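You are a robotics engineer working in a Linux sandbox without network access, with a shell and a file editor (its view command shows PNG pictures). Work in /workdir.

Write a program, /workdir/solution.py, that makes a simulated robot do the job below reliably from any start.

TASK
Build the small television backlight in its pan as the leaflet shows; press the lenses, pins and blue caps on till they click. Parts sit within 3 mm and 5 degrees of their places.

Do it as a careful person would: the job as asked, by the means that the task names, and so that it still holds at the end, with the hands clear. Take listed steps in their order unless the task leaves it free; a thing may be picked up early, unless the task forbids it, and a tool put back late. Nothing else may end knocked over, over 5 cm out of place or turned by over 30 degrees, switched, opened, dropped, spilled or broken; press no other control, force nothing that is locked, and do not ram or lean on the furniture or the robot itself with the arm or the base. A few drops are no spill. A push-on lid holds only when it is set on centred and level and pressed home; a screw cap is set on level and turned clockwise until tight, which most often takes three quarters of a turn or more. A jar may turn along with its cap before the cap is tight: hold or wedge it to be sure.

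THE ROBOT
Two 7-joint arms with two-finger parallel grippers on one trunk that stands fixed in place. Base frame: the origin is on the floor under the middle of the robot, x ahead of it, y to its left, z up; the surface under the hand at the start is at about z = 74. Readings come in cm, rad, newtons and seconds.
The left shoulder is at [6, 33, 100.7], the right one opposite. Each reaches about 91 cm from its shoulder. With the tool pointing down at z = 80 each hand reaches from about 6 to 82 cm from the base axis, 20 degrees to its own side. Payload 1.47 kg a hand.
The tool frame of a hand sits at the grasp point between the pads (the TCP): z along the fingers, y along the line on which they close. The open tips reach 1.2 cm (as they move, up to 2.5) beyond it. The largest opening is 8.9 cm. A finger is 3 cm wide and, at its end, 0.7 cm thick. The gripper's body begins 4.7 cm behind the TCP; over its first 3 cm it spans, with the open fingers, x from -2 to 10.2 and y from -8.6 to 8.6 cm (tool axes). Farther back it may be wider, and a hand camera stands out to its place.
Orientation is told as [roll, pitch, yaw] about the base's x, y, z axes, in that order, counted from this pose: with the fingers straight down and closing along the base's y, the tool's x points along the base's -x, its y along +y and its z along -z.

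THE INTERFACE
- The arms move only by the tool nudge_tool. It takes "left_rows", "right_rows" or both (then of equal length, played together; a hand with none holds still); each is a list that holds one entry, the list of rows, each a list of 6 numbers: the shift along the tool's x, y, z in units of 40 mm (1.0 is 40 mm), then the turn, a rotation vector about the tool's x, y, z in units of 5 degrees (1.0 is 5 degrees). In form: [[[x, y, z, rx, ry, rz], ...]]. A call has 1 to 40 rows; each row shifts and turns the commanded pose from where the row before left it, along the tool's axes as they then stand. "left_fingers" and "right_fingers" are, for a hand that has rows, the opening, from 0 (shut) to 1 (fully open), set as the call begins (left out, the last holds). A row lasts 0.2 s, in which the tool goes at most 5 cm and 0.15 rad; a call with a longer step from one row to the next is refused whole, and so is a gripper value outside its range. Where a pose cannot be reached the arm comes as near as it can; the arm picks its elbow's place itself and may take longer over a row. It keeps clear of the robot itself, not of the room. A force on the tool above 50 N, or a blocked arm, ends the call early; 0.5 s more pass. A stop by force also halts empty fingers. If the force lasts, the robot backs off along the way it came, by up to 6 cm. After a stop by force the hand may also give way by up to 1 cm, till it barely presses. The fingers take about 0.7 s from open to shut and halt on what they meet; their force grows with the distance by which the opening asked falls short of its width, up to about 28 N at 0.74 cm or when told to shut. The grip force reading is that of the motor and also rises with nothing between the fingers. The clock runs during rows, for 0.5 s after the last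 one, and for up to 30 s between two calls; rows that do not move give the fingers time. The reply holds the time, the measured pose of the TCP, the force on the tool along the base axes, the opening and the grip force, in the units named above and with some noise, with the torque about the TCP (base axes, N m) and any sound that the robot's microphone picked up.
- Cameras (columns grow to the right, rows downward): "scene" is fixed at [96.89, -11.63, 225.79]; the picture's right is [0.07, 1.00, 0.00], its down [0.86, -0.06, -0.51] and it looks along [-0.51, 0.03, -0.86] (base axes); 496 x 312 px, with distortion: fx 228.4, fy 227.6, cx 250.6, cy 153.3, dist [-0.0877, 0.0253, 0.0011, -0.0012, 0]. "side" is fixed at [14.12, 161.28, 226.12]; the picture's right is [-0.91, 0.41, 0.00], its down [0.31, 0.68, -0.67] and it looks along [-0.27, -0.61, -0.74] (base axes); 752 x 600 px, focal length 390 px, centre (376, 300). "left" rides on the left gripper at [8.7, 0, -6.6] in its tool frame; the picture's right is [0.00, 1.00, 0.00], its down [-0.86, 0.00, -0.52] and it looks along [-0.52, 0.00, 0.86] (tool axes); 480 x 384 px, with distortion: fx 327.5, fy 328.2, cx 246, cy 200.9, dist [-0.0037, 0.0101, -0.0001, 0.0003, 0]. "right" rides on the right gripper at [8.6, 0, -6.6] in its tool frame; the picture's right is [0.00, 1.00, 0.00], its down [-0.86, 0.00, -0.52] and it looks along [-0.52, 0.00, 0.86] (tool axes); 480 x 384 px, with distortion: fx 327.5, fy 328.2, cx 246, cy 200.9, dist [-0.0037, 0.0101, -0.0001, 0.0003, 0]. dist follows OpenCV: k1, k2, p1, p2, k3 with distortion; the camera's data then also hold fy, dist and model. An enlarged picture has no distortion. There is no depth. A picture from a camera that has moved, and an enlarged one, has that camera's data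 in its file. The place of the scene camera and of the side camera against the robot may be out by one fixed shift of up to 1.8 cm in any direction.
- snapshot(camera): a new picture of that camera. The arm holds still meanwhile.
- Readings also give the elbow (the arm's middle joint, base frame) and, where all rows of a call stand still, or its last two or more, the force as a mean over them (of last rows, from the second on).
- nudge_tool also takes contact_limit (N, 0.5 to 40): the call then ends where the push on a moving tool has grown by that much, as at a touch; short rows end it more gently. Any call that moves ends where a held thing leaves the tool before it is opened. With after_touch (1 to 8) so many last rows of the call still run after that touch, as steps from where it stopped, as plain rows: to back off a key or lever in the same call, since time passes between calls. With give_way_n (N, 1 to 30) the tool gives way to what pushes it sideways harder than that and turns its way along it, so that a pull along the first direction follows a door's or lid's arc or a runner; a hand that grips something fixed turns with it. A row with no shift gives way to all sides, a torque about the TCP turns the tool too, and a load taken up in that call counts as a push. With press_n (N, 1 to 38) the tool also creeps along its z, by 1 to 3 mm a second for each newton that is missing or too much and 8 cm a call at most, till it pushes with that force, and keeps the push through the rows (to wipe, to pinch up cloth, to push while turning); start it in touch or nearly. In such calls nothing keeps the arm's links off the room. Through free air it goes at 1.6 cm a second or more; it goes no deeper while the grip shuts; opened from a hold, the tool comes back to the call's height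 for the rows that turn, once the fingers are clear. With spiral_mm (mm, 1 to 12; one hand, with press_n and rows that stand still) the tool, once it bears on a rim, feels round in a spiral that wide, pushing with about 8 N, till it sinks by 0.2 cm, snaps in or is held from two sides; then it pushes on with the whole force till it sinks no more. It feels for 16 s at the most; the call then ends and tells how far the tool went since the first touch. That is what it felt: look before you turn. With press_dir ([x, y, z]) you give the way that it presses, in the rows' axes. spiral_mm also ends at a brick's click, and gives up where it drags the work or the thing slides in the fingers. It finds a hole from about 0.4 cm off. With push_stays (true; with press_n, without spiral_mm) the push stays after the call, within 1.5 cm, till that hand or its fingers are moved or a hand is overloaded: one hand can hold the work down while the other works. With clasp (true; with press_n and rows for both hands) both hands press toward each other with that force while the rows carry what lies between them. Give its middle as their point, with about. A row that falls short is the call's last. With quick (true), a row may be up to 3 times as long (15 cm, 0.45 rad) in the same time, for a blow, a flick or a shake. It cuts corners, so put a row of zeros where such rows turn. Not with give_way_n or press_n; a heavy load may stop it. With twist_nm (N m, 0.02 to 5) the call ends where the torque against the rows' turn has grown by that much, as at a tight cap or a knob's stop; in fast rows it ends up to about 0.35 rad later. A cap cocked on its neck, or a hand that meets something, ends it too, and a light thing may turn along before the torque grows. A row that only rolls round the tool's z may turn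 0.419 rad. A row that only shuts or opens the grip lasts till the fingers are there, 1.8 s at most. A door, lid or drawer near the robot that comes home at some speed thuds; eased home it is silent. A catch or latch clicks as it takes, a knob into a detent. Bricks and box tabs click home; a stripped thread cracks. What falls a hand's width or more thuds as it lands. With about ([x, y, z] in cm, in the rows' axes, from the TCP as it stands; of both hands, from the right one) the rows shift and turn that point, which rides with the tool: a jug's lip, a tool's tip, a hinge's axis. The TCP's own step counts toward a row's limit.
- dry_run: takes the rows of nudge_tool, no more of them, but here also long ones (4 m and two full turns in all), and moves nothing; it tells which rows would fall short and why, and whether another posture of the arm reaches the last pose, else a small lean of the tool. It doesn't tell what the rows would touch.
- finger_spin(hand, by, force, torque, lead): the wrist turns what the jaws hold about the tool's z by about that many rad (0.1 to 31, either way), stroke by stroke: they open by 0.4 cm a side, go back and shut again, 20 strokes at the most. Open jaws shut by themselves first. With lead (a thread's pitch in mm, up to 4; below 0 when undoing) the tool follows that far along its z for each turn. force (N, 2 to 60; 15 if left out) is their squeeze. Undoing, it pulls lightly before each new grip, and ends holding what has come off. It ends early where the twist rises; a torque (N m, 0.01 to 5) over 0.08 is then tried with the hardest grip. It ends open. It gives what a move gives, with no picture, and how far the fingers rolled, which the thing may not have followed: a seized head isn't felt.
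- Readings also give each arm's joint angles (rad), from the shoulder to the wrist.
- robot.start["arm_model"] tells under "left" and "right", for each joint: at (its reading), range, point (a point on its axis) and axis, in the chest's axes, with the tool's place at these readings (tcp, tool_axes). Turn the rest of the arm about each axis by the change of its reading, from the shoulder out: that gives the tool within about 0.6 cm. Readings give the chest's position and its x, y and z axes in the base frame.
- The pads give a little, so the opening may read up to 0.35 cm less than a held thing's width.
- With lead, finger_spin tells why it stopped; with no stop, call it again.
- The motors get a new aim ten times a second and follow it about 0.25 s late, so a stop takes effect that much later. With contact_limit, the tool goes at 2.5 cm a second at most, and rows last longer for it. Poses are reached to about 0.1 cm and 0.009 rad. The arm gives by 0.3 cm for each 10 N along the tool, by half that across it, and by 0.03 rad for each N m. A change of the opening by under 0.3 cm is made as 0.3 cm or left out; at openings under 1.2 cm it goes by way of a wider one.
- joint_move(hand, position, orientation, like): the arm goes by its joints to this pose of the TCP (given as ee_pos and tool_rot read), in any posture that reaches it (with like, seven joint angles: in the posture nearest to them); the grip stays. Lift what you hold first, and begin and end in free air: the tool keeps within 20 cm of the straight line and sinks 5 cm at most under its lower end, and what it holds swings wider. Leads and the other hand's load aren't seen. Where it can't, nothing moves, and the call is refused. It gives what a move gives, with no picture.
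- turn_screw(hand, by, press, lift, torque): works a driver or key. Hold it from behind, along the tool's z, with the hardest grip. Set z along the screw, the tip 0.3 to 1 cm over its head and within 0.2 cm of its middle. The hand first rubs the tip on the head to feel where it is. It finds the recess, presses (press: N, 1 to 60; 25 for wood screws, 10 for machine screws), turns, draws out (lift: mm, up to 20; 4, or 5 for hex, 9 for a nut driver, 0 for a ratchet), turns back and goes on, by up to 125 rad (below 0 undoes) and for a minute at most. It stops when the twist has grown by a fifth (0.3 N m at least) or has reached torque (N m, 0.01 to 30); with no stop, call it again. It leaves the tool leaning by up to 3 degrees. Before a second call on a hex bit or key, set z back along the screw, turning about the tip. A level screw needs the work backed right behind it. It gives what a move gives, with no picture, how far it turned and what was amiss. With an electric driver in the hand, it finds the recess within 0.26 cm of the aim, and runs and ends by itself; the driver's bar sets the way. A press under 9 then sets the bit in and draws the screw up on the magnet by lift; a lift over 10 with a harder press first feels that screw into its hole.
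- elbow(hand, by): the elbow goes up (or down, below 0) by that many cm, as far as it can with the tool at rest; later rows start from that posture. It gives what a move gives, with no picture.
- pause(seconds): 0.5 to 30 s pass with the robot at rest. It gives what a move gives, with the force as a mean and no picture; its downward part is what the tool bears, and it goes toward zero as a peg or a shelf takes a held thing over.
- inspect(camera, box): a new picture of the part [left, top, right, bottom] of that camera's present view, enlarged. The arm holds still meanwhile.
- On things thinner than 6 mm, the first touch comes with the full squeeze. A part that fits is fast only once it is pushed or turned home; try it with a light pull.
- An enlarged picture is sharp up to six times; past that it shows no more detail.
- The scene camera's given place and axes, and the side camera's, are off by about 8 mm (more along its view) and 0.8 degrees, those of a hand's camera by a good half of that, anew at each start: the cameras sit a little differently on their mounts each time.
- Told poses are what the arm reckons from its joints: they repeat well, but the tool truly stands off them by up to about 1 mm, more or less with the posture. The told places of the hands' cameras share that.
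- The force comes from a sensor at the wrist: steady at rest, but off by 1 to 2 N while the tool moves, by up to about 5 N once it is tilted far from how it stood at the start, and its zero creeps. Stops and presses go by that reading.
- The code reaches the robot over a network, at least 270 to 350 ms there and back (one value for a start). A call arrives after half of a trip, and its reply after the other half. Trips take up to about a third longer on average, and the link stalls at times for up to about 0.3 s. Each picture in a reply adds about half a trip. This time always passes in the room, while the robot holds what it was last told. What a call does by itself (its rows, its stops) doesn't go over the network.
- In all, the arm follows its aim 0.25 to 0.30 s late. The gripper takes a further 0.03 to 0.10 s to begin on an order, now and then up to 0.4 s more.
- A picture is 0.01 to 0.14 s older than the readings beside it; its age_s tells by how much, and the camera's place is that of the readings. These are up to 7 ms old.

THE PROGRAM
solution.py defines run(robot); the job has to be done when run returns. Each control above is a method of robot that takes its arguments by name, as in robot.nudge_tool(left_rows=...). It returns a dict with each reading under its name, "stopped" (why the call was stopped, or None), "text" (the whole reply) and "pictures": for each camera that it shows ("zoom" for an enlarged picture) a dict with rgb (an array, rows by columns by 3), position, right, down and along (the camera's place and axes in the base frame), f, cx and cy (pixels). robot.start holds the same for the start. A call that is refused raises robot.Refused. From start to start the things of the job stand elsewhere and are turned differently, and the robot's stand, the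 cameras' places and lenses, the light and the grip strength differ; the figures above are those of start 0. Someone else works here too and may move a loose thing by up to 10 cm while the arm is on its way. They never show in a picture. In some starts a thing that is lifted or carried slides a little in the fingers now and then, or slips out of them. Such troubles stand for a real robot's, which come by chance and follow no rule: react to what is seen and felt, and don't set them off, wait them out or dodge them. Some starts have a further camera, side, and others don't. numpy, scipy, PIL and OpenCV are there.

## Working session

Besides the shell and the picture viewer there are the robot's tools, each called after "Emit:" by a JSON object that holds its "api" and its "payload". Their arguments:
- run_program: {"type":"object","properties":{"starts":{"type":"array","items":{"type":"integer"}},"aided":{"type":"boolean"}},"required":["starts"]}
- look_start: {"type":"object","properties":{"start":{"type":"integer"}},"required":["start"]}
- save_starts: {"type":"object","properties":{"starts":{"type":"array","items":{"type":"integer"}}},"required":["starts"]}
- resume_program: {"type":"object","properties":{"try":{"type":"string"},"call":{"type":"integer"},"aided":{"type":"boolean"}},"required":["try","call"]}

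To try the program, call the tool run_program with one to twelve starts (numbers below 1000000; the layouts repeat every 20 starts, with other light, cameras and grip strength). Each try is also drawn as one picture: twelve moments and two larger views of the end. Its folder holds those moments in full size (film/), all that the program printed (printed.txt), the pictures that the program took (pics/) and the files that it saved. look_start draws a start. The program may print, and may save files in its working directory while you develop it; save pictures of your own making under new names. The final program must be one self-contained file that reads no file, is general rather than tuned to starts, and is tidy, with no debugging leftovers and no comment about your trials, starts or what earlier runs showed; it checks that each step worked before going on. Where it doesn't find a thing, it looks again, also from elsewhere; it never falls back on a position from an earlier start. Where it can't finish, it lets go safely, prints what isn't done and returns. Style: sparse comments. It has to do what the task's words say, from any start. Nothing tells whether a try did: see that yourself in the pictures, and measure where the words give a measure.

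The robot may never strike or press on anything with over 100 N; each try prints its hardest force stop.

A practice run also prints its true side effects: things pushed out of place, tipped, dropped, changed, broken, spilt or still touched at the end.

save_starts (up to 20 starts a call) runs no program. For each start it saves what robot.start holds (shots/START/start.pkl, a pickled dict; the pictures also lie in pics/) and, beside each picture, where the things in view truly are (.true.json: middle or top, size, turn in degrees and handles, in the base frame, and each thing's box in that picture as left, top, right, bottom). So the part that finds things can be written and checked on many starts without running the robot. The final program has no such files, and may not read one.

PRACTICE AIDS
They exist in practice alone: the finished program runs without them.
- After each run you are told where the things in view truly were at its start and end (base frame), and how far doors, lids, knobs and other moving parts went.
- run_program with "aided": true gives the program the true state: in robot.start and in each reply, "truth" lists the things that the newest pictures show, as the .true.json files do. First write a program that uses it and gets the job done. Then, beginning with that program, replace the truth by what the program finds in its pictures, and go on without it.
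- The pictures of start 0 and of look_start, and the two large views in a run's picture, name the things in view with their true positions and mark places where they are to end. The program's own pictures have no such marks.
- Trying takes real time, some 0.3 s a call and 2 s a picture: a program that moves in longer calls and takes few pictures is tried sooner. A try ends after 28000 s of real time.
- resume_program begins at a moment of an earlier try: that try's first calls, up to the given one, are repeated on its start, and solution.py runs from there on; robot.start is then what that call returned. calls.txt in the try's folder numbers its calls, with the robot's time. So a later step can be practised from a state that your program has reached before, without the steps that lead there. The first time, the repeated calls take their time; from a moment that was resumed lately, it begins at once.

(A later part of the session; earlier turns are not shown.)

```bash
cd /workdir && cat src/30_hand.py
```

```text
OPEN = 8.9


def tip_at(width):
    """How far the fingertips stand beyond the TCP at this opening."""
    return -2.85 + np.sqrt(5.4 ** 2 - (width / 2 - 0.95) ** 2)


def hand_boxes(width):
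    """The hand as boxes (low corner, high corner) in tool axes, the two finger plates first."""
    h, tip = width / 2, tip_at(width)
    halves = [((-1.5, h, tip - 4.0), (1.5, h + 0.76, tip)),
              ((-1.0, h, tip - 4.5), (1.0, h + 1.4, tip - 1.1)),
              ((-1.6, h, tip - 5.5), (1.6, h + 2.4, tip - 3.2)),
              ((-1.8, h, -5.5), (1.8, 5.5 + 0.35 * width, tip - 5.2))]
    boxes = [box for a, b in halves for box in ((a, b), ((a[0], -b[1], a[2]), (b[0], -a[1], b[2])))]
    boxes += [((-2.2, -6.0, -8.0), (2.2, 6.0, -4.7)), ((2.2, -4.6, -10.0), (10.4, 4.6, -4.7)),
              ((-4.0, -5.5, -24.0), (4.0, 5.5, -8.0))]
    return [(np.array(a, float), np.array(b, float)) for a, b in boxes]


@functools.lru_cache(None)
def hand_points(shut, wide):
    """Points on the hand while it closes from wide to shut: those near the fingertips, and the others."""
    boxes = hand_boxes(wide)
    tip = (tip_at(shut) + tip_at(wide)) / 2
    near = np.vstack([box_points(vec(-1.5, shut / 2 + 0.13, tip - 2.5), vec(1.5, wide / 2 + 0.76, tip), 0.22),
                      box_points(boxes[2][0] + (0, 0.76, 1.4), boxes[2][1], 0.3)])
    return np.vstack([near, near * vec(1, -1, 1)]), np.vstack([box_points(a, b, 1.1) for a, b in boxes[4:]])


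def open_fingers():
    h, tip = 4.44, 1.27
    one = np.vstack([line((1.5, h + 0.753, tip - 1.7), (1.5, h + 0.753, tip - 0.4), -1, step=0.16),
                     line((1.4, h + 0.62, tip - 0.12), (1.4, h + 0.28, tip - 0.12), -1, step=0.06),
                     line((0.9, h + 0.046, tip - 0.12), (-0.9, h + 0.046, tip - 0.12), -1, step=0.18),
                     line((-1.45, h - 0.007, tip - 0.7), (-1.45, h - 0.007, tip - 2.8), -1, step=0.2)])
    return Shape(one, one * vec(1, -1, 1, 1, -1, 1, -1, 1, 1, 1))


def attitude(rot):
    """The (az, tilt, roll) that aim turns into these axes."""
    az, tilt, roll = Rotation.from_matrix(rot @ np.diag([1.0, -1.0, -1.0])).as_euler("ZYX", degrees=True)
    return vec(az, -tilt, roll)


class Setback(Exception):
    """A step didn't work; the part is taken up afresh."""


class Cramped(Setback):
    """The fingers can't get at the part as it lies."""


class Lost(Setback):
    """The part has to be looked for."""

    def __init__(self, thing, why):
        super().__init__(why)
        self.thing = thing


class Arm:
    def __init__(self, robot, side):
        self.robot, self.side = robot, side
        self.sign = 1 if side == "left" else -1
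        self.shoulder = vec(*robot.start["chest position"]) + robot.start["arm_model"][side]["point"][0]
        self.clicked = self.dropped = False
        self.read(robot.start)
        self.goal = self.at
        self.asked = OPEN
        self.lens = View(robot.start["pictures"][side])
        self.mount = self.at.inv() @ self.lens.told
        self.fix, self.calibrated = Pose(), False
        self.load = self.hold = self.grasp = self.origin = None

    def read(self, reply):
        value = lambda name: np.array(reply[f"{self.side}_{name}"], float)
        rot = Rotation.from_euler("xyz", value("tool_rot")).as_matrix() @ np.diag([-1.0, 1.0, -1.0])
        self.at = Pose(value("ee_pos"), rot)
        self.width, self.force, self.joints = float(value("grip_width")), value("force"), value("joint angles")
        self.reply = reply
        self.dropped |= "left the tool" in (reply.get("stopped") or "")
        self.clicked |= any(row.startswith("heard") and ("snap" in row or "click" in row) for row in reply["text"].splitlines())

    @property
    def eye(self):
        return self.mount @ self.fix

    def bearing(self, p):
        return heading(p - self.shoulder)

    def posture(self, p, rot):
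        """For many tool poses, with the elbow up: the reach to spare, the wrist's place, its bend and its twist."""
        z, dot = rot[:, :, 2], lambda a, b: np.sum(a * b, axis=1, keepdims=True)
        hub = p - 24.68 * z
        fore = unit(hub - self.shoulder)
        for k in range(3):
            ahead = unit(fore - dot(fore, z) * z)
            d = hub - 7.6 * ahead - self.shoulder
            span = np.sqrt(dot(d, d))
            slack = 64.89 - span[:, 0] if k == 0 else slack
            along = np.clip((span ** 2 + 29.76 ** 2 - 35.12 ** 2) / (2 * span), -29.76, 29.76)
            fore = unit(d - along * d / span - np.sqrt(29.76 ** 2 - along ** 2) * unit(UP - d * d[:, 2:] / span ** 2))
        bend = np.degrees(np.arccos(np.clip(dot(fore, z)[:, 0], -1, 1)))
        twist = np.degrees(np.arctan2(dot(ahead, rot[:, :, 1]), dot(ahead, rot[:, :, 0]))[:, 0])
        return slack, self.shoulder + d, bend, twist

    def strain(self, p, rot):
        """How awkward each of these tool poses is; infinite where the arm can't take it."""
        slack, _, bend, twist = self.posture(p, rot)
        cost = (twist / 110) ** 4 + 0.4 * np.maximum(4 - slack, 0) + 0.08 * np.maximum(22 - bend, 0)
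        return np.where((slack > 0.8) & (np.abs(twist) < 145), cost, np.inf)

    def clearance(self, heights, tool, shut, wide):
        """By how much the hand stands clear above everything at this pose."""
        near, far = hand_points(round(shut, 1), round(wide, 1))
        gap = heights.gap(tool(near))
        if gap < -2.5:
            return gap
        wrist = self.posture(tool.p[None], tool.R[None])[1] + disc(5.0, -5.5)[::151]
        return min(gap, heights.gap(tool(far), True) - 0.3, heights.gap(wrist, True) - 1.0)

    def play(self, poses, width=None, rest=0, **options):
        """Runs the tool through the poses, one a row; returns whether it got to the end."""
        if width is not None:
            self.asked = width
            options[f"{self.side}_fingers"] = float(np.clip(width / OPEN, 0, 1))
        poses = list(poses) + [poses[-1] if poses else self.goal] * rest
        for k in range(0, len(poses), 40):
            rows = []
            for pose in poses[k:k + 40]:
                step = self.goal.inv() @ pose
                rows.append([float(v) for v in np.r_[step.p / 4, np.degrees(rotvec_of(step.R)) / 5]])
                self.goal = pose
            self.read(self.robot.nudge_tool(**{f"{self.side}_rows": [rows]}, **options))
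            if self.reply["stopped"] or "press_n" in options or "out of reach" in self.reply["text"]:
                self.goal = self.at
                return False
        if norm(self.at.p - self.goal.p) > 0.3 and norm(self.force) < 3.5:
            self.goal = self.at
        return True

    def path(self, start, end, step=4.0, pivot=None):
        """Poses from start to end; the pivot (tool axes) goes straight and the wrist turns its safe way round."""
        pivot = vec(0, 0, 2.5) if pivot is None else pivot
        a, b = attitude(start.R), attitude(end.R)
        for angles, pose in ((a, start), (b, end)):
            bearing = self.bearing(pose.p)
            angles[0] = bearing + wrap(angles[0] - bearing)
        p, q = start(pivot), end(pivot)
        n = int(max(1, np.ceil(norm(q - p) / step), np.ceil(np.abs(b - a).sum() / 7.5)))
        rots = [(t, aim(*(a + t * (b - a)))) for t in np.arange(1, n + 1) / n]
        return [Pose(p + t * (q - p) - rot @ pivot, rot) for t, rot in rots]

    def move(self, *poses, step=4.0, pivot=None, **options):
        ends = (self.goal,) + poses
        return self.play([p for a, b in zip(ends, poses) for p in self.path(a, b, step, pivot)], **options)

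    def settle(self, pose, points, tolerance):
        """Takes out what the arm falls short of the pose by, as felt at these points of the tool."""
        point = points.mean(0)
        for gain in (0.9, 0.7, 0.5, 0.5):
            miss, twist = pose(point) - self.at(point), rotvec_of(pose.R @ self.at.R.T)
            misses = np.abs(pose(points) - self.at(points)).max(0)
            if norm(miss) > 1.0 or norm(misses[:2]) < tolerance and misses[2] < 0.15:
                break
            rot = turn(gain * twist) @ self.goal.R
            self.play([Pose(self.goal(point) + gain * miss - rot @ point, rot)])

    def lower(self, depth, step, limit, sway=0.0):
        """Goes down, circling by the sway, till the depth or a touch; returns whether it touched."""
        n = max(1, int(np.ceil(depth / step)))
        start = self.goal
        rows = [start.shifted(rot_z(50 * k) @ EX * sway * min(1, k / 3, (n - k) / 3) - depth * k / n * UP) for k in range(1, n + 1)]
        return not self.play(rows, contact_limit=limit)

    @property
    def down(self):
        """The way to push for an upright force; its slant makes up for the one at which the arm gives."""
        return unit(-UP - 0.36 * unit(flat(self.at.p - self.shoulder)))

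    def press(self, force, rows, poses=(), **options):
        self.play(poses, rest=rows, press_n=force, press_dir=(self.down @ self.goal.R).tolist(), **options)

    def rise(self, height, step=1.0):
        self.move(self.goal.shifted(height * UP), step=step)

    def grip(self, width):
        self.play([], width=width, rest=3 + int(abs(width - self.width) / 2.5))

    def take(self, thing, grasp):
        self.load, self.hold, self.grasp = thing, self.at.inv() @ thing.pose, grasp
        self.origin, self.held_width, self.dropped = self.at, self.width, False

    def release(self, spare):
        self.load = None
        self.grip(self.width + spare)

    def check_load(self):
        if self.load and (self.dropped or self.width < min(self.held_width, self.grasp.width) - 0.45):
            thing, self.load = self.load, None
            thing.pose = self.at @ self.hold
            raise Lost(thing, "it slipped out of the fingers")

    def is_at(self, pose):
        return norm(self.at.p - pose.p) < 0.7 and norm(rotvec_of(self.at.R @ pose.R.T)) < 0.05

    def unwind(self, pose):
        """Goes to the pose by the joints, with the elbow up and the wrist untwisted."""
        bearing = self.bearing(pose.p)
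        twist = wrap(attitude(pose.R)[0] - bearing)
        like = [-self.sign * np.radians(bearing), 0.2, 0.0, 2.0, 0.0, 0.8, self.sign * np.radians(twist)]
        rpy = Rotation.from_matrix(pose.R @ np.diag([-1.0, 1.0, -1.0])).as_euler("xyz")
        self.read(self.robot.joint_move(hand=self.side, position=pose.p.tolist(), orientation=rpy.tolist(),
                                        like=[float(v) for v in like]))
        self.goal = self.at

    def picture(self, points=None, margin=0.0):
        """A new view, enlarged about the points if there are any."""
        if points is None:
            pic = self.robot.snapshot(camera=self.side)["pictures"][self.side]
        else:
            lens = self.lens
            q = (self.at @ self.eye).inv()(np.reshape(points, (-1, 3)))
            uv, pad = lens.pixels(q), margin * lens.f[0] / max(q[:, 2].min(), 5)
            size = lens.size * np.clip(np.max((np.ptp(uv, axis=0) + 2 * pad) / lens.size), 1 / 6, 1)
            low = np.clip((uv.min(0) + uv.max(0) - size) / 2, 0, lens.size - size)
            box = [int(round(v)) for v in (*low, *(low + size))]
            pic = self.robot.inspect(camera=self.side, box=box)["pictures"]["zoom"]
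        view = View(pic, self.fix)
        view.tool = view.told @ self.mount.inv()
        self.mask(view)
        return view

    def mask(self, view):
        view.hidden[:] = 0
        for low, high in hand_boxes(self.width)[:8]:
            view.cover((view.pose @ self.eye.inv())(box_points(low - 0.02, high + 0.02, 9.0)))

    def calibrate(self, views):
        """Finds how the camera truly sits from the outline of the open fingers in these views."""
        fingers = open_fingers()
        for view in views:
            view.hidden[:] = 0
        scene = lambda x: [(v, (self.mount @ Pose().stepped(x)).inv(), fingers) for v in views[:4]]
        x, traces, _ = align(scene, [0.35, 0.35, 0.7, 0.008, 0.008, 0.008], (1.8, 0.4, 0.15, 0.1), 3000)
        score = support(traces)[0]
        if score > 0.55:
            self.fix, self.calibrated = Pose().stepped(x), True
        for view in views:
            view.pose = view.told @ self.fix
            self.mask(view)

    def facing(self, point, az, tilt, distance, low=0.0):
        """The tool pose from which the camera sees the point at this distance, low degrees under its middle."""
        rot = aim(az, tilt)
        ray = self.eye.R @ vec(0, np.sin(np.radians(low)), np.cos(np.radians(low)))
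        return Pose(point - rot @ (self.eye.p + distance * ray), rot)
```

```bash
cd /workdir && cat src/34_grasps.py src/40_moves.py
```

```text
class Grasp:
    """A way to hold a thing: the tool's pose in the thing's axes, the opening on it and the opening before.

    The fingers may stop short by give; those of a thin grasp bear on the ground as they close."""

    def __init__(self, cost, pose, width, spare=0.7, give=0.0, use="fit", thin=False):
        self.cost, self.pose, self.width, self.wide = cost, pose, width, width + spare
        self.give, self.use, self.thin = give, use, thin


def pinch(rot, grip, avoid, edge=0, margin=0.1):
    """The pose of the fingertips whose pads best cover grip and keep off avoid; edge moves them to one side."""
    middle = grip.mean(0)
    grip, avoid = (grip - middle) @ rot, (avoid - middle) @ rot
    x = np.arange(-3.0, 3.0, 0.04)[:, None]
    tip = np.where(np.abs(avoid[:, 0] - x) < 1.5 + margin, avoid[:, 2] - margin, 9.0).min(1)
    tip = np.minimum(tip, grip[:, 2].max() + 0.7)
    depth = np.minimum(1.5 - np.abs(grip[:, 0] - x), tip[:, None] - grip[:, 2])
    cover = np.clip(depth, -0.05, 0.4).mean(1)
    k = np.argmax(cover - (0.5 if edge else 0.002) * np.abs(x[:, 0] - edge))
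    return Pose(middle + rot @ vec(x[k, 0], 0, tip[k]), rot), cover[k]


def behind_tips(pose, width):
    return pose.shifted(-tip_at(width) * pose.axis)


def by_corner(point, rot, tilt, width):
    """The tool pose that has the lowest corner of the fingertips at the point."""
    return Pose(point - rot @ vec(-1.5 * np.sign(tilt), 0, tip_at(width)), rot)


def strip_grasps():
    """Askew, the fingers only hold a strip that has air under it."""
    for end, tilt, skew, u in itertools.product((0, 180), (29, 22, 15, 37, 45, 54, -15, -28), (0, -13, 13, -26, 26),
                                                np.arange(-4.2, 4.9, 1.0)):
        pose = by_corner(rot_z(end) @ vec(u, 0, -0.55 if skew else -0.2), aim(end + skew, tilt), tilt, 1.8)
        cost = abs(tilt - 29) / 14 + abs(skew) / 6 + ((u + 2.2) / 2.0) ** 2 * (1 if u < -2 else 0.5)
        width = 1.8 / np.cos(np.radians(skew)) + 1.5 * np.sin(np.radians(abs(skew)))
        for spare in (0.9, 0.45):
            yield Grasp(cost + 0.6 / spare, pose, 1.8, width - 1.8 + spare, 0.1 if skew else 0.33, thin=not skew)


def frame_grasps():
    """The best ones have a corner hole right under the camera."""
    places = [(u, -6.6, 0) for u in (0, -2.5, 2.5, -4.5, 4.5, -7, 7)] + [(10.6, v, 90) for v in (0, -2.5, 2.5)]
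    for half, (u, v, way), end, tilt, roll in itertools.product((0, 180), places, (0, 180), (0, 12, 25, 38), (0, -12, 12)):
        pose = by_corner(vec(u, v, 0.2), aim(way + end, tilt, roll), tilt, 1.6)
        pose = pose.shifted(-1.3 * np.sign(tilt) * flat(pose.R[:, 0]))
        ahead = (6.6 if way else 10.6) - (v if way else u) * (-1 if end else 1)
        cost = tilt / 25 + abs(roll) / 3 + way / 30 + min(abs(ahead - 6.1) / 1.5, 3)
        yield Grasp(cost, lying(0, 0, 0, half) @ pose, 1.6, 1.2, 0.1)


def diffuser_grasps():
    tab = np.array([(u, 0, 0.1) for u in np.arange(11.7, 13.3, 0.2)])
    avoid = np.array([(11.5, 0, z) for z in np.arange(-2, 0.3, 0.1)] + [(u, 0, -1.2) for u in np.arange(8, 18, 0.1)])
    for half, end, tilt, roll in itertools.product((0, 180), (0, 180), (0, 15, 30, 42), (0, -10, 10, -20, 20)):
        pose = pinch(aim(end, tilt, roll), tab, avoid)[0]
        yield Grasp(tilt / 25 + abs(roll) / 3 + end / 360, lying(0, 0, 0, half) @ behind_tips(pose, 2.4), 2.4, 1.2)
    for half, end, tilt, skew in itertools.product((0, 180), (0, 180), (30, 45), (-30, -15, 15, 30)):
        pose = by_corner(vec(12.6, 0, -0.5), aim(end + skew, tilt), tilt, 2.4)
        yield Grasp(abs(skew) / 5, lying(0, 0, 0, half) @ pose, 2.4, 1.6, use="shift")
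    for half in (0, 180):
        yield Grasp(8, lying(0, 0, 0, half) @ by_corner(vec(11.6, 0, -0.2), aim(0, 8), 8, 2.4), 2.4, 1.2, 0.33, thin=True)


def reflector_grasps():
    places = [(u, -5.85, 0) for u in (0, -2, 2, -4, 4, -6, 6)] + [(9.85, v, 90) for v in (0, -2, 2)]
    for half, (u, v, way), end, tilt in itertools.product((0, 180), places, (0, 180), (0, 15, 30, 42)):
        wall = Pose((u, v, 1.78), rot_z(way) @ rot_x(26))
        pose = wall @ by_corner(vec(0, 0, -0.7 - tilt / 60), aim(end, tilt), tilt, 0.5)
        yield Grasp(tilt / 12 + (np.hypot(u, v) - 5.85) / 3, lying(0, 0, 0, half) @ pose, 0.1, 1.3)


# For each round kind: the stretches (from, to, radius) by which it can be gripped, the best first, and the
# height that the pads must stay above when it goes in, and by how much they may stop short.
WAISTS = {LENS: ([(0.1, 0.58, 0.88)], 0.02, 0.38), CAP: ([(0.15, 1.05, 0.65)], 0.15, 0.6),
          PIN: ([(0.4, 1.05, 0.42), (0.02, 0.11, 0.7), (-0.35, -0.1, 0.2)], 0.13, 0.25)}
# The leans at which it rests, each with the leans from which it settles there.
RESTS = {LENS: [(0, 0, 45), (90, 80, 97), (180, 140, 180)], CAP: [(0, 0, 33), (90, 60, 122), (180, 147, 180)],
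         PIN: [(38.5, 32, 46), (106, 62, 150), (180, 151, 180)]}
STROKES = {LENS: 74, CAP: 66, PIN: 66}


def ground_line(kind, rot, down):
    """Points along the plane on which the turned part would stand if this way were down."""
    reach = np.max(kind.solid[::7] @ rot.T @ down)
    return reach * down + np.outer(np.arange(-5, 5, 0.05), np.cross(EY, down))


@functools.lru_cache(None)
def round_pinch(kind, lean, tilt, skew, waist, use, edge):
    """A tool pose in the axes of a part that leans toward the camera's side, and how well the pads cover it."""
    low, high, radius = WAISTS[kind][0][waist]
    rot, tool = rot_z(skew) @ rot_y(lean), aim(0, tilt)
    points = kind.solid[np.hypot(kind.solid[:, 0], kind.solid[:, 1]) > radius + 0.1] @ rot.T
    avoid = [points[np.abs(points[:, 1]) > radius - 0.05], ground_line(kind, rot, -UP)]
    if use == "fit":
        avoid.append(rot @ (WAISTS[kind][1] * UP) + np.outer(np.arange(-5, 5, 0.05), rot[:, 0]))
    elif use == "turn":
        avoid.append(ground_line(kind, rot, rot_y(STROKES[kind] - tilt) @ -UP))
    pose, cover = pinch(tool, np.outer(np.linspace(low, high, 7), rot[:, 2]), np.vstack(avoid), edge)
    return Pose(rot=rot.T) @ behind_tips(pose, 2 * radius), cover


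def round_grasps(kind, pose):
    lean = round(angle(pose.axis, UP))
    level = min(lean, 180 - lean) < 12
    lean = 180 * (lean > 90) if level else lean
    turns = [(az, 1) for az in range(0, 360, 12)] if level else [(heading(pose.axis), 1), (heading(pose.axis), -1)]
    for (az, side), tilt, skew, waist in itertools.product(turns, (25, 15, 32, 39, 46, 54, 7, 0, -10), (0,) if level else (0, -15, 15, -30, 30),
                                                           range(len(WAISTS[kind][0]))):
        stance = rot_z(az) @ rot_y(lean) @ rot_z(90 - 90 * side)
        use, cost = "shift", abs(tilt - 25) / 25
        if waist == 0 and not skew and -8 <= tilt + side * lean <= 50:
            use, cost = "fit", abs(tilt - 25) / 40 + abs(tilt + side * lean - 25) / 25
        elif side > 0 and abs(skew) < 20 and (waist == 0 or lean > 150):
            ends = [rest for rest, _, high in RESTS[kind] if lean - (STROKES[kind] - tilt) <= high and rest < lean - 25]
            use, cost = ("turn", abs(tilt) / 25) if ends else (use, cost)
        for edge in (0, -1.1, 1.1):
            tool, cover = round_pinch(kind, side * lean, tilt, skew, waist, use, edge)
            ways = [(1.0, 0), (0.5, 0)] + [(1.0, -14), (1.0, 14)] * (use == "shift" and not edge)
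            for spare, roll in ways if cover > 0.08 else ():
                rolled = tool @ Pose((0, 0, 2.5), rot_x(roll)) @ Pose((0, 0, -2.5))
                yield Grasp(cost + 6 * (0.4 - cover) + abs(skew) / 8 + abs(roll) / 5 + waist + 0.7 / spare + abs(edge),
                            Pose(rot=pose.R.T @ stance) @ rolled, 2 * WAISTS[kind][0][waist][2], spare + abs(skew) / 25,
                            WAISTS[kind][2], use)


@functools.lru_cache(None)
def fixed_grasps(kind):
    return list({STRIP: strip_grasps, FRAME: frame_grasps, DIFFUSER: diffuser_grasps, REFLECTOR: reflector_grasps}[kind]())


def stack(poses):
    return np.array([p.p for p in poses]), np.array([p.R for p in poses])


# For each kind: its seats in the pan, how far above its seat it first meets anything, how far above it may
# be let go, and how far the fingers open to let go.
SEATS = {STRIP: ([lying(u, 0, BED, 90) for u in BEDS], 0.6, 0.15, 0.8),
         LENS: ([lying(u, v, BED + 0.16) for u, v in LEDS], 0.2, 0.1, 0.8),
         REFLECTOR: ([lying(0, 0, BED + 0.16)], 1.9, 1.8, 0.9),
         PIN: ([lying(u, v, SOCKET + 0.01) for u, v in SOCKETS], 0.55, 0.1, 0.8),
         DIFFUSER: ([lying(0, 0, RIM)], POST_TOP - RIM, 0.1, 0.8),
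         FRAME: ([lying(0, 0, RIM + 0.2)], POST_TOP - RIM - 0.2, 0.2, 0.8),
         CAP: ([lying(u, v, RIM + 1.1) for u, v in POSTS], POST_TOP - RIM - 1.1, 0.1, 0.8)}


def plan_seat(arm, heights, pan, kind, hold, width, seats):
    """The easiest (cost, seat, turn about it) for a part that sits at hold in the tool's axes, or None."""
    turns = range(0, 360, 12) if kind.round else (0, 180)
    options = [(seat, yaw) for seat in seats for yaw in turns]
    back = hold.inv()
    p, rot = stack([pan @ seat @ lying(0, 0, 0, yaw) for seat, yaw in options])
    p, rot = p + rot @ back.p, rot @ back.R
    costs = arm.strain(p, rot) + np.where((rot[:, 2, 2] < -0.55) & (rot[:, 2, 0] > -0.5), 0, np.inf)
    for k in np.argsort(costs)[:40]:
        if np.isfinite(costs[k]):
            gap = arm.clearance(heights, Pose(p[k], rot[k]), width, width + SEATS[kind][3])
            if gap > -SEATS[kind][2]:
                return costs[k] - 2 * min(gap, 0), *options[k]
    return None


def plan_pick(arms, heights, thing, pan, seats, present=None):
    """The easiest (cost, arm, grasp) for the thing, or None; present is an (arm, tool pose) to keep near to.

    Without seats the thing is only to be moved."""
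    kind = thing.kind
    grasps = list(round_grasps(kind, thing.pose)) if kind.round else fixed_grasps(kind)
    under = thing.pose(kind.underside)
    if not grasps or kind is STRIP and np.mean(heights.at(under) > under[:, 2] + 0.65) > 0.2:
        return None
    p, rot = stack([g.pose for g in grasps])
    p, rot = thing.pose(p), thing.pose.R @ rot
    detour = {"fit": 0.0, "turn": 8.0, "shift": 16.0} if seats else {"fit": 0.0, "turn": 0.0, "shift": 2.0}
    own = np.array([g.cost + detour[g.use] for g in grasps])
    own[(rot[:, 2, 2] > -0.55) | (rot[:, 2, 0] < -0.4)] = np.inf
    unlike = lambda tool: np.linalg.norm(p - tool.p, axis=1) + 3 * np.linalg.norm(rot - tool.R, axis=(1, 2))
    for tool in thing.missed:
        own += 5 * np.exp(-unlike(tool) / 2.5)
    best, onward = None, {}
    for arm in arms:
        costs = own + arm.strain(p, rot)
        if present:
            costs += 0.3 * np.minimum(unlike(present[1]), 4) if arm is present[0] else 1.5
        for k in np.argsort(costs)[:4000]:
            if costs[k] >= (best[0] if best else np.inf):
                break
            grasp, tool = grasps[k], Pose(p[k], rot[k])
            gap = arm.clearance(heights, tool, grasp.width, grasp.wide)
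            if gap < -grasp.give:
                continue
            cost = costs[k] - 6 * min(gap, 0) - 40 * min(gap + 0.22, 0)
            if grasp.use == "fit" and seats:
                key = (arm.side, *np.round(rot[k, 2], 2)) if kind.round else (arm.side, *np.round(grasp.pose.p, 2))
                if key not in onward:
                    onward[key] = plan_seat(arm, heights, pan, kind, grasp.pose.inv(), grasp.width, seats)
                cost += onward[key][0] if onward[key] else detour["shift"]
            if not best or cost < best[0]:
                best = cost, arm, grasp
    return best


def plan_rest(arm, helper, bench, spared):
    """The tool pose at which to set the load down, well away from the spared things and handy for the helper."""
    kind, hold, heights = arm.load.kind, arm.hold, bench.heights(arm.load)
    small = kind.round or kind is STRIP
    taken = (heights.z > bench.table + 0.01) | swell((Heights(bench.level, spared).z > bench.table).astype(np.uint8), 2.5 if small else 0.5)
    top = bench.top if small else swell(bench.top, 2.0)
    room = cv2.distanceTransform(top & (1 - taken), cv2.DIST_L2, 5) * CELL
    spots = grid(1.5, 0.0).reshape(-1, 3)
    spots = spots[(room[cells(spots)] > 2.0) & (np.linalg.norm(spots - flat(helper.shoulder), axis=1) < 76)]
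    _, tilt, roll = attitude(arm.origin.R if kind.round else hold.R.T)
    stances = [(0.0, tilt, roll)]
    if arm.grasp.use == "turn":
        lean = lambda t: angle(aim(0, t) @ hold.axis, UP)
        stances = [(0.1 * abs(lean(t) - rest), t, 0) for t in range(30, STROKES[kind] + 5, 2) for rest, low, high in RESTS[kind]
                   if low <= lean(t) <= high and rest < lean(tilt) - 25] + [(20.0, tilt, roll)]
    rots = [(cost, aim(az, t, r)) for cost, t, r in stances for az in range(0, 360, 15)]
    away = np.degrees(np.arctan2(*(spots - helper.shoulder)[:, 1::-1].T))
    far = np.linalg.norm(spots - flat(helper.shoulder), axis=1)
    handy = 0.3 * np.maximum(np.abs(far - 56) - 7, 0) + 0.02 * np.linalg.norm(spots - flat(arm.goal.p), axis=1)
    p, rot, costs = [], [], []
    for cost, r in rots:
        part = Pose(r @ hold.p, r @ hold.R)
        points = part(kind.solid[::len(kind.solid) // (40 if kind.round else 300) + 1]) - flat(part(kind.middle))
        least = room[cells(spots[:, None] + points)].min(1)
        own = cost + handy + np.where(least > 0.4, 0.8 * np.maximum(3.5 - least, 0) ** 2, np.inf)
        if kind.round and 20 < angle(part.axis, UP) < 160:
            own += 0.06 * np.maximum(np.abs(wrap(heading(part.axis) - away)) - 80, 0)
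        p.append(spots - flat(part(kind.middle)) + (bench.table - part(kind.underside)[:, 2].min()) * UP)
        rot.append(np.broadcast_to(r, (len(spots), 3, 3)))
        costs.append(own)
    p, rot, costs = np.vstack(p), np.vstack(rot), np.concatenate(costs)
    costs += arm.strain(p, rot)
    for k in np.argsort(costs)[:3000]:
        if np.isfinite(costs[k]) and arm.clearance(heights, Pose(p[k], rot[k]), arm.width, arm.width + 1.2) > (-0.35 if kind.round else -0.7):
            return Pose(p[k], rot[k])
    return arm.origin


def sweep(middle, shift, spin):
    """The steps of a shift along the bench with a spin about the middle."""
    count = int(norm(shift) / 0.4 + abs(spin) / 4)
    return [lying(*(middle + t * shift), t * spin) @ Pose(-middle) for t in np.arange(1, count + 1) / count]


def plan_slide(arms, heights, thing, steps, spin):
    """An (arm, tool pose, opening) with which the fingertips can take the thing through the steps, or None."""
    pose, middle, width = thing.pose, thing.middle, 7.6 if spin else 0.0
    if thing.kind is STRIP:
        points = [pose((u, 0, 0.16)) for u in ((0,) if spin else (0, -1.2, 1.2, -4, 4))]
    else:
        points = [vec(*middle[:2], pose(thing.kind.underside)[:, 2].max() - 0.3 * (thing.kind is PIN))]
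    turns = (-90, 90) if spin else (0, -35, 35, -70, 70, -100, 100)
    for point, tilt, turned, arm in itertools.product(points, (20, 12, 32, -12, 39, 46), turns, arms):
        tool = by_corner(point, aim(turned + (pose.yaw if spin else arm.bearing(middle)), tilt), tilt, width)
        way = [tool] + [step @ tool for step in steps[::-3]]
        if arm.strain(*stack(way)).max() < 2 and all(arm.clearance(heights, p, width, width) > 0.05 for p in way):
            return arm, tool, width
    return None


def plan_drag(arms, bench, thing, seats):
    """The drag (cost, steps, arm, tool pose, opening) to where the thing is the easiest to take, or None."""
    kind, pose, heights, top = thing.kind, thing.pose, bench.heights(thing), bench.top
    if kind is STRIP:
        under = pose(slab(4.9, 0.7, 0.0)[::23])
        moves = [(d, 0) for d in (2.5, 4, 7, 11, 16)] + [(d, spin) for d in (2, 4, 7) for spin in (-25, 25, -40, 40, -60, 60)]
    else:
        under, moves = pose(kind.middle + 0.8 * (kind.underside - kind.middle)), [(1.2, 0), (2.4, 0), (4, 0)]
    efforts = sorted((0.4 * distance + 4 / distance + abs(spin) / 12, distance, spin) for distance, spin in moves)
    best = None
    for (effort, distance, spin), way in itertools.product(efforts, range(0, 360, 30)):
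        if best and effort + 2 > best[0] or distance * abs(np.sin(np.radians(way))) > 7.1:
            continue
        steps = sweep(thing.middle, rot_z(pose.yaw + way) @ EX * distance, spin)
        trail = np.array([step(under) for step in steps])
        ground = heights.at(trail)
        ceiling = np.minimum(np.minimum.accumulate(ground), under[:, 2] + 0.1) + 0.12
        base, there = ground[-1].max(), steps[-1] @ pose
        if np.all(ground[1:] < ceiling[1:]) and top[cells(trail)].all() and np.mean(ground[-1] > base - 0.15) > 0.8:
            there = resting(kind, there.R, there(kind.middle), base) if kind.round else lying(*there.p[:2], base, there.yaw)
            plan = plan_pick(arms, heights, Thing(kind, there), bench.pan.pose, seats)
            cost = effort + (plan[0] if plan else 60)
            slide = (not best or cost < best[0]) and plan_slide(arms, heights, thing, steps, spin)
            best = (cost, steps, *slide) if slide else best
    return best
SWEEPS = [[(76, 30), (50, 30), (50, 6), (76, 6), (76, -12), (50, -12), (50, -34), (76, -34), (76, -56), (50, -56)],
          [(82, 42), (62, 42), (44, 42), (44, 18), (63, 18), (84, 18), (83, -3), (63, -3), (44, -3), (44, -24),
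           (63, -24), (84, -24), (84, -45), (63, -45), (44, -45), (55, -66), (76, -66)]]


class Crew:
    """The two arms over the bench: getting about and looking."""

    def __init__(self, robot):
        self.robot = robot
        self.arms = [Arm(robot, "left"), Arm(robot, "right")]
        self.bench = Bench(74.0)
        self.busy = None

    def nearest(self, point):
        return min(self.arms, key=lambda arm: norm(flat(point - arm.shoulder)))

    def rest_pose(self, arm):
        return Pose((55, 58 * arm.sign, self.bench.table + 21), aim(20 * arm.sign, 15))

    def park(self):
        arm, self.busy = self.busy, None
        if arm and not self.cross(arm, self.rest_pose(arm)):
            self.untangle(arm)

    def untangle(self, arm):
        """Brings the joints back to the middle of their range, by way of a pose with the upper arm upright."""
        rest = self.rest_pose(arm)
        self.cross(arm, rest.shifted(vec(-6, -3 * arm.sign, 1)), margin=4.0)
        arm.rise(max(0.0, self.bench.table + 18 - arm.goal.p[2]), 2.0)
        try:
            arm.unwind(rest)
        except self.robot.Refused:
            print(f"the {arm.side} arm keeps its posture")

    def cross(self, arm, goal, width=None, margin=1.6):
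        """Takes the hand and its load up, across and down, clear of everything; returns whether it got there."""
        heights = self.bench.heights(arm.load)
        wide = max(arm.width, width or 0)
        near, far = hand_points(round(wide, 1), round(wide, 1))
        gaps = []
        for pose in [arm.goal] + arm.path(arm.goal, goal, 2.0):
            gaps += [heights.gap(pose(near[::3]), True), heights.gap(pose(far), True)]
            if arm.load:
                gaps.append(heights.gap((pose @ arm.hold)(arm.load.kind.underside), True))
        lift = max(0.0, margin - min(gaps)) * UP
        start = arm.goal.shifted(lift)
        if wide > arm.width + 3 and gaps[0] < 4:
            arm.move(start.shifted(2 * UP), step=2.0)
        rise = arm.path(arm.goal, start, 1.5) + [start] if start.p[2] > arm.goal.p[2] + 0.2 else []
        arm.play(rise + arm.path(start, goal.shifted(lift), 3.0 if arm.load else 4.5), width=width)
        arm.check_load()
        if norm(flat(arm.at.p - goal.p)) > 1.5 or norm(rotvec_of(arm.at.R @ goal.R.T)) > 0.15:
            return False
        if norm(arm.goal.p - goal.p) > 0.01:
            arm.move(goal, step=1.5)
            arm.check_load()
        return arm.is_at(goal)

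    def travel(self, arm, goal, width=None):
        if self.busy is not arm:
            self.park()
        self.busy = arm
        if goal.p[2] < self.bench.table + 15 and (abs(arm.joints[2]) > 1.9 or abs(arm.joints[4]) > 2.4) and not arm.load:
            print("      untangle", arm.joints)  # DEV
            self.untangle(arm)
        if not self.cross(arm, goal, width):
            print("      fell short", arm.at.p - goal.p, arm.joints)  # DEV
            self.untangle(arm)
            if not self.cross(arm, goal, width, 2.5):
                raise Setback("the arm can't get there")

    def overview(self, places, distance=32):
        """A view from above of each place."""
        views = {arm: [] for arm in self.arms}
        for x, y in places:
            point = vec(x, y, self.bench.table)
            arm = self.nearest(point)
            tries = [arm.facing(point, az, tilt, distance) for az, tilt in ((0, 31), (arm.bearing(point), 38), (arm.bearing(point), 50))]
            pose = next((p for p, cost in zip(tries, arm.strain(*stack(tries))) if cost < 1.5), tries[-1])
            if self.busy is not arm:
                self.park()
            self.busy = arm
            if not self.cross(arm, pose, OPEN) and norm(arm.at.p - pose.p) > 5:
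                self.untangle(arm)
                self.cross(arm, pose, OPEN)
            views[arm].append(arm.picture())
        for arm, own in views.items():
            if own and not arm.calibrated:
                arm.calibrate(own)
        return [view for own in views.values() for view in own]

    def survey(self):
        for arm in self.arms:
            arm.unwind(Pose((44, 47 * arm.sign, self.bench.table + 24), aim(0, 25)))
        bench, views = self.bench, []
        for sweep in SWEEPS:
            views += self.overview(sweep)
            for kind in COUNTS:
                if kind is LENS:
                    bench.chart(views)
                bench.find(views, kind)
            if not any(bench.missing(kind) for kind in (PAN, STRIP, REFLECTOR, DIFFUSER, FRAME)):
                break
        bench.chart(views)

    def search(self, kind, about=None):
        """Looks for parts of this kind, first about a point and then all over the bench; returns whether any turned up."""
        bench, views, known = self.bench, [], len(self.bench.all(kind))
        nearby = [] if about is None else [[(np.clip(about[0] + dx, 44, 84), about[1] + dy) for dx, dy in ((-4, 5), (5, 0), (-4, -5))]]
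        for sweep in nearby + SWEEPS:
            fresh = self.overview(sweep, 32 if len(sweep) > 3 or not kind.round else 25)
            views = fresh if len(views) < 5 else views + fresh
            bench.find(views, kind, True, about)
            print("   search", kind.name, [(t.pose.p.round(1), round(t.pose.score, 2)) for t in bench.all(kind)[known:]])  # DEV
            if len(bench.all(kind)) > known:
                bench.chart(fresh)
                return True
        return False
```

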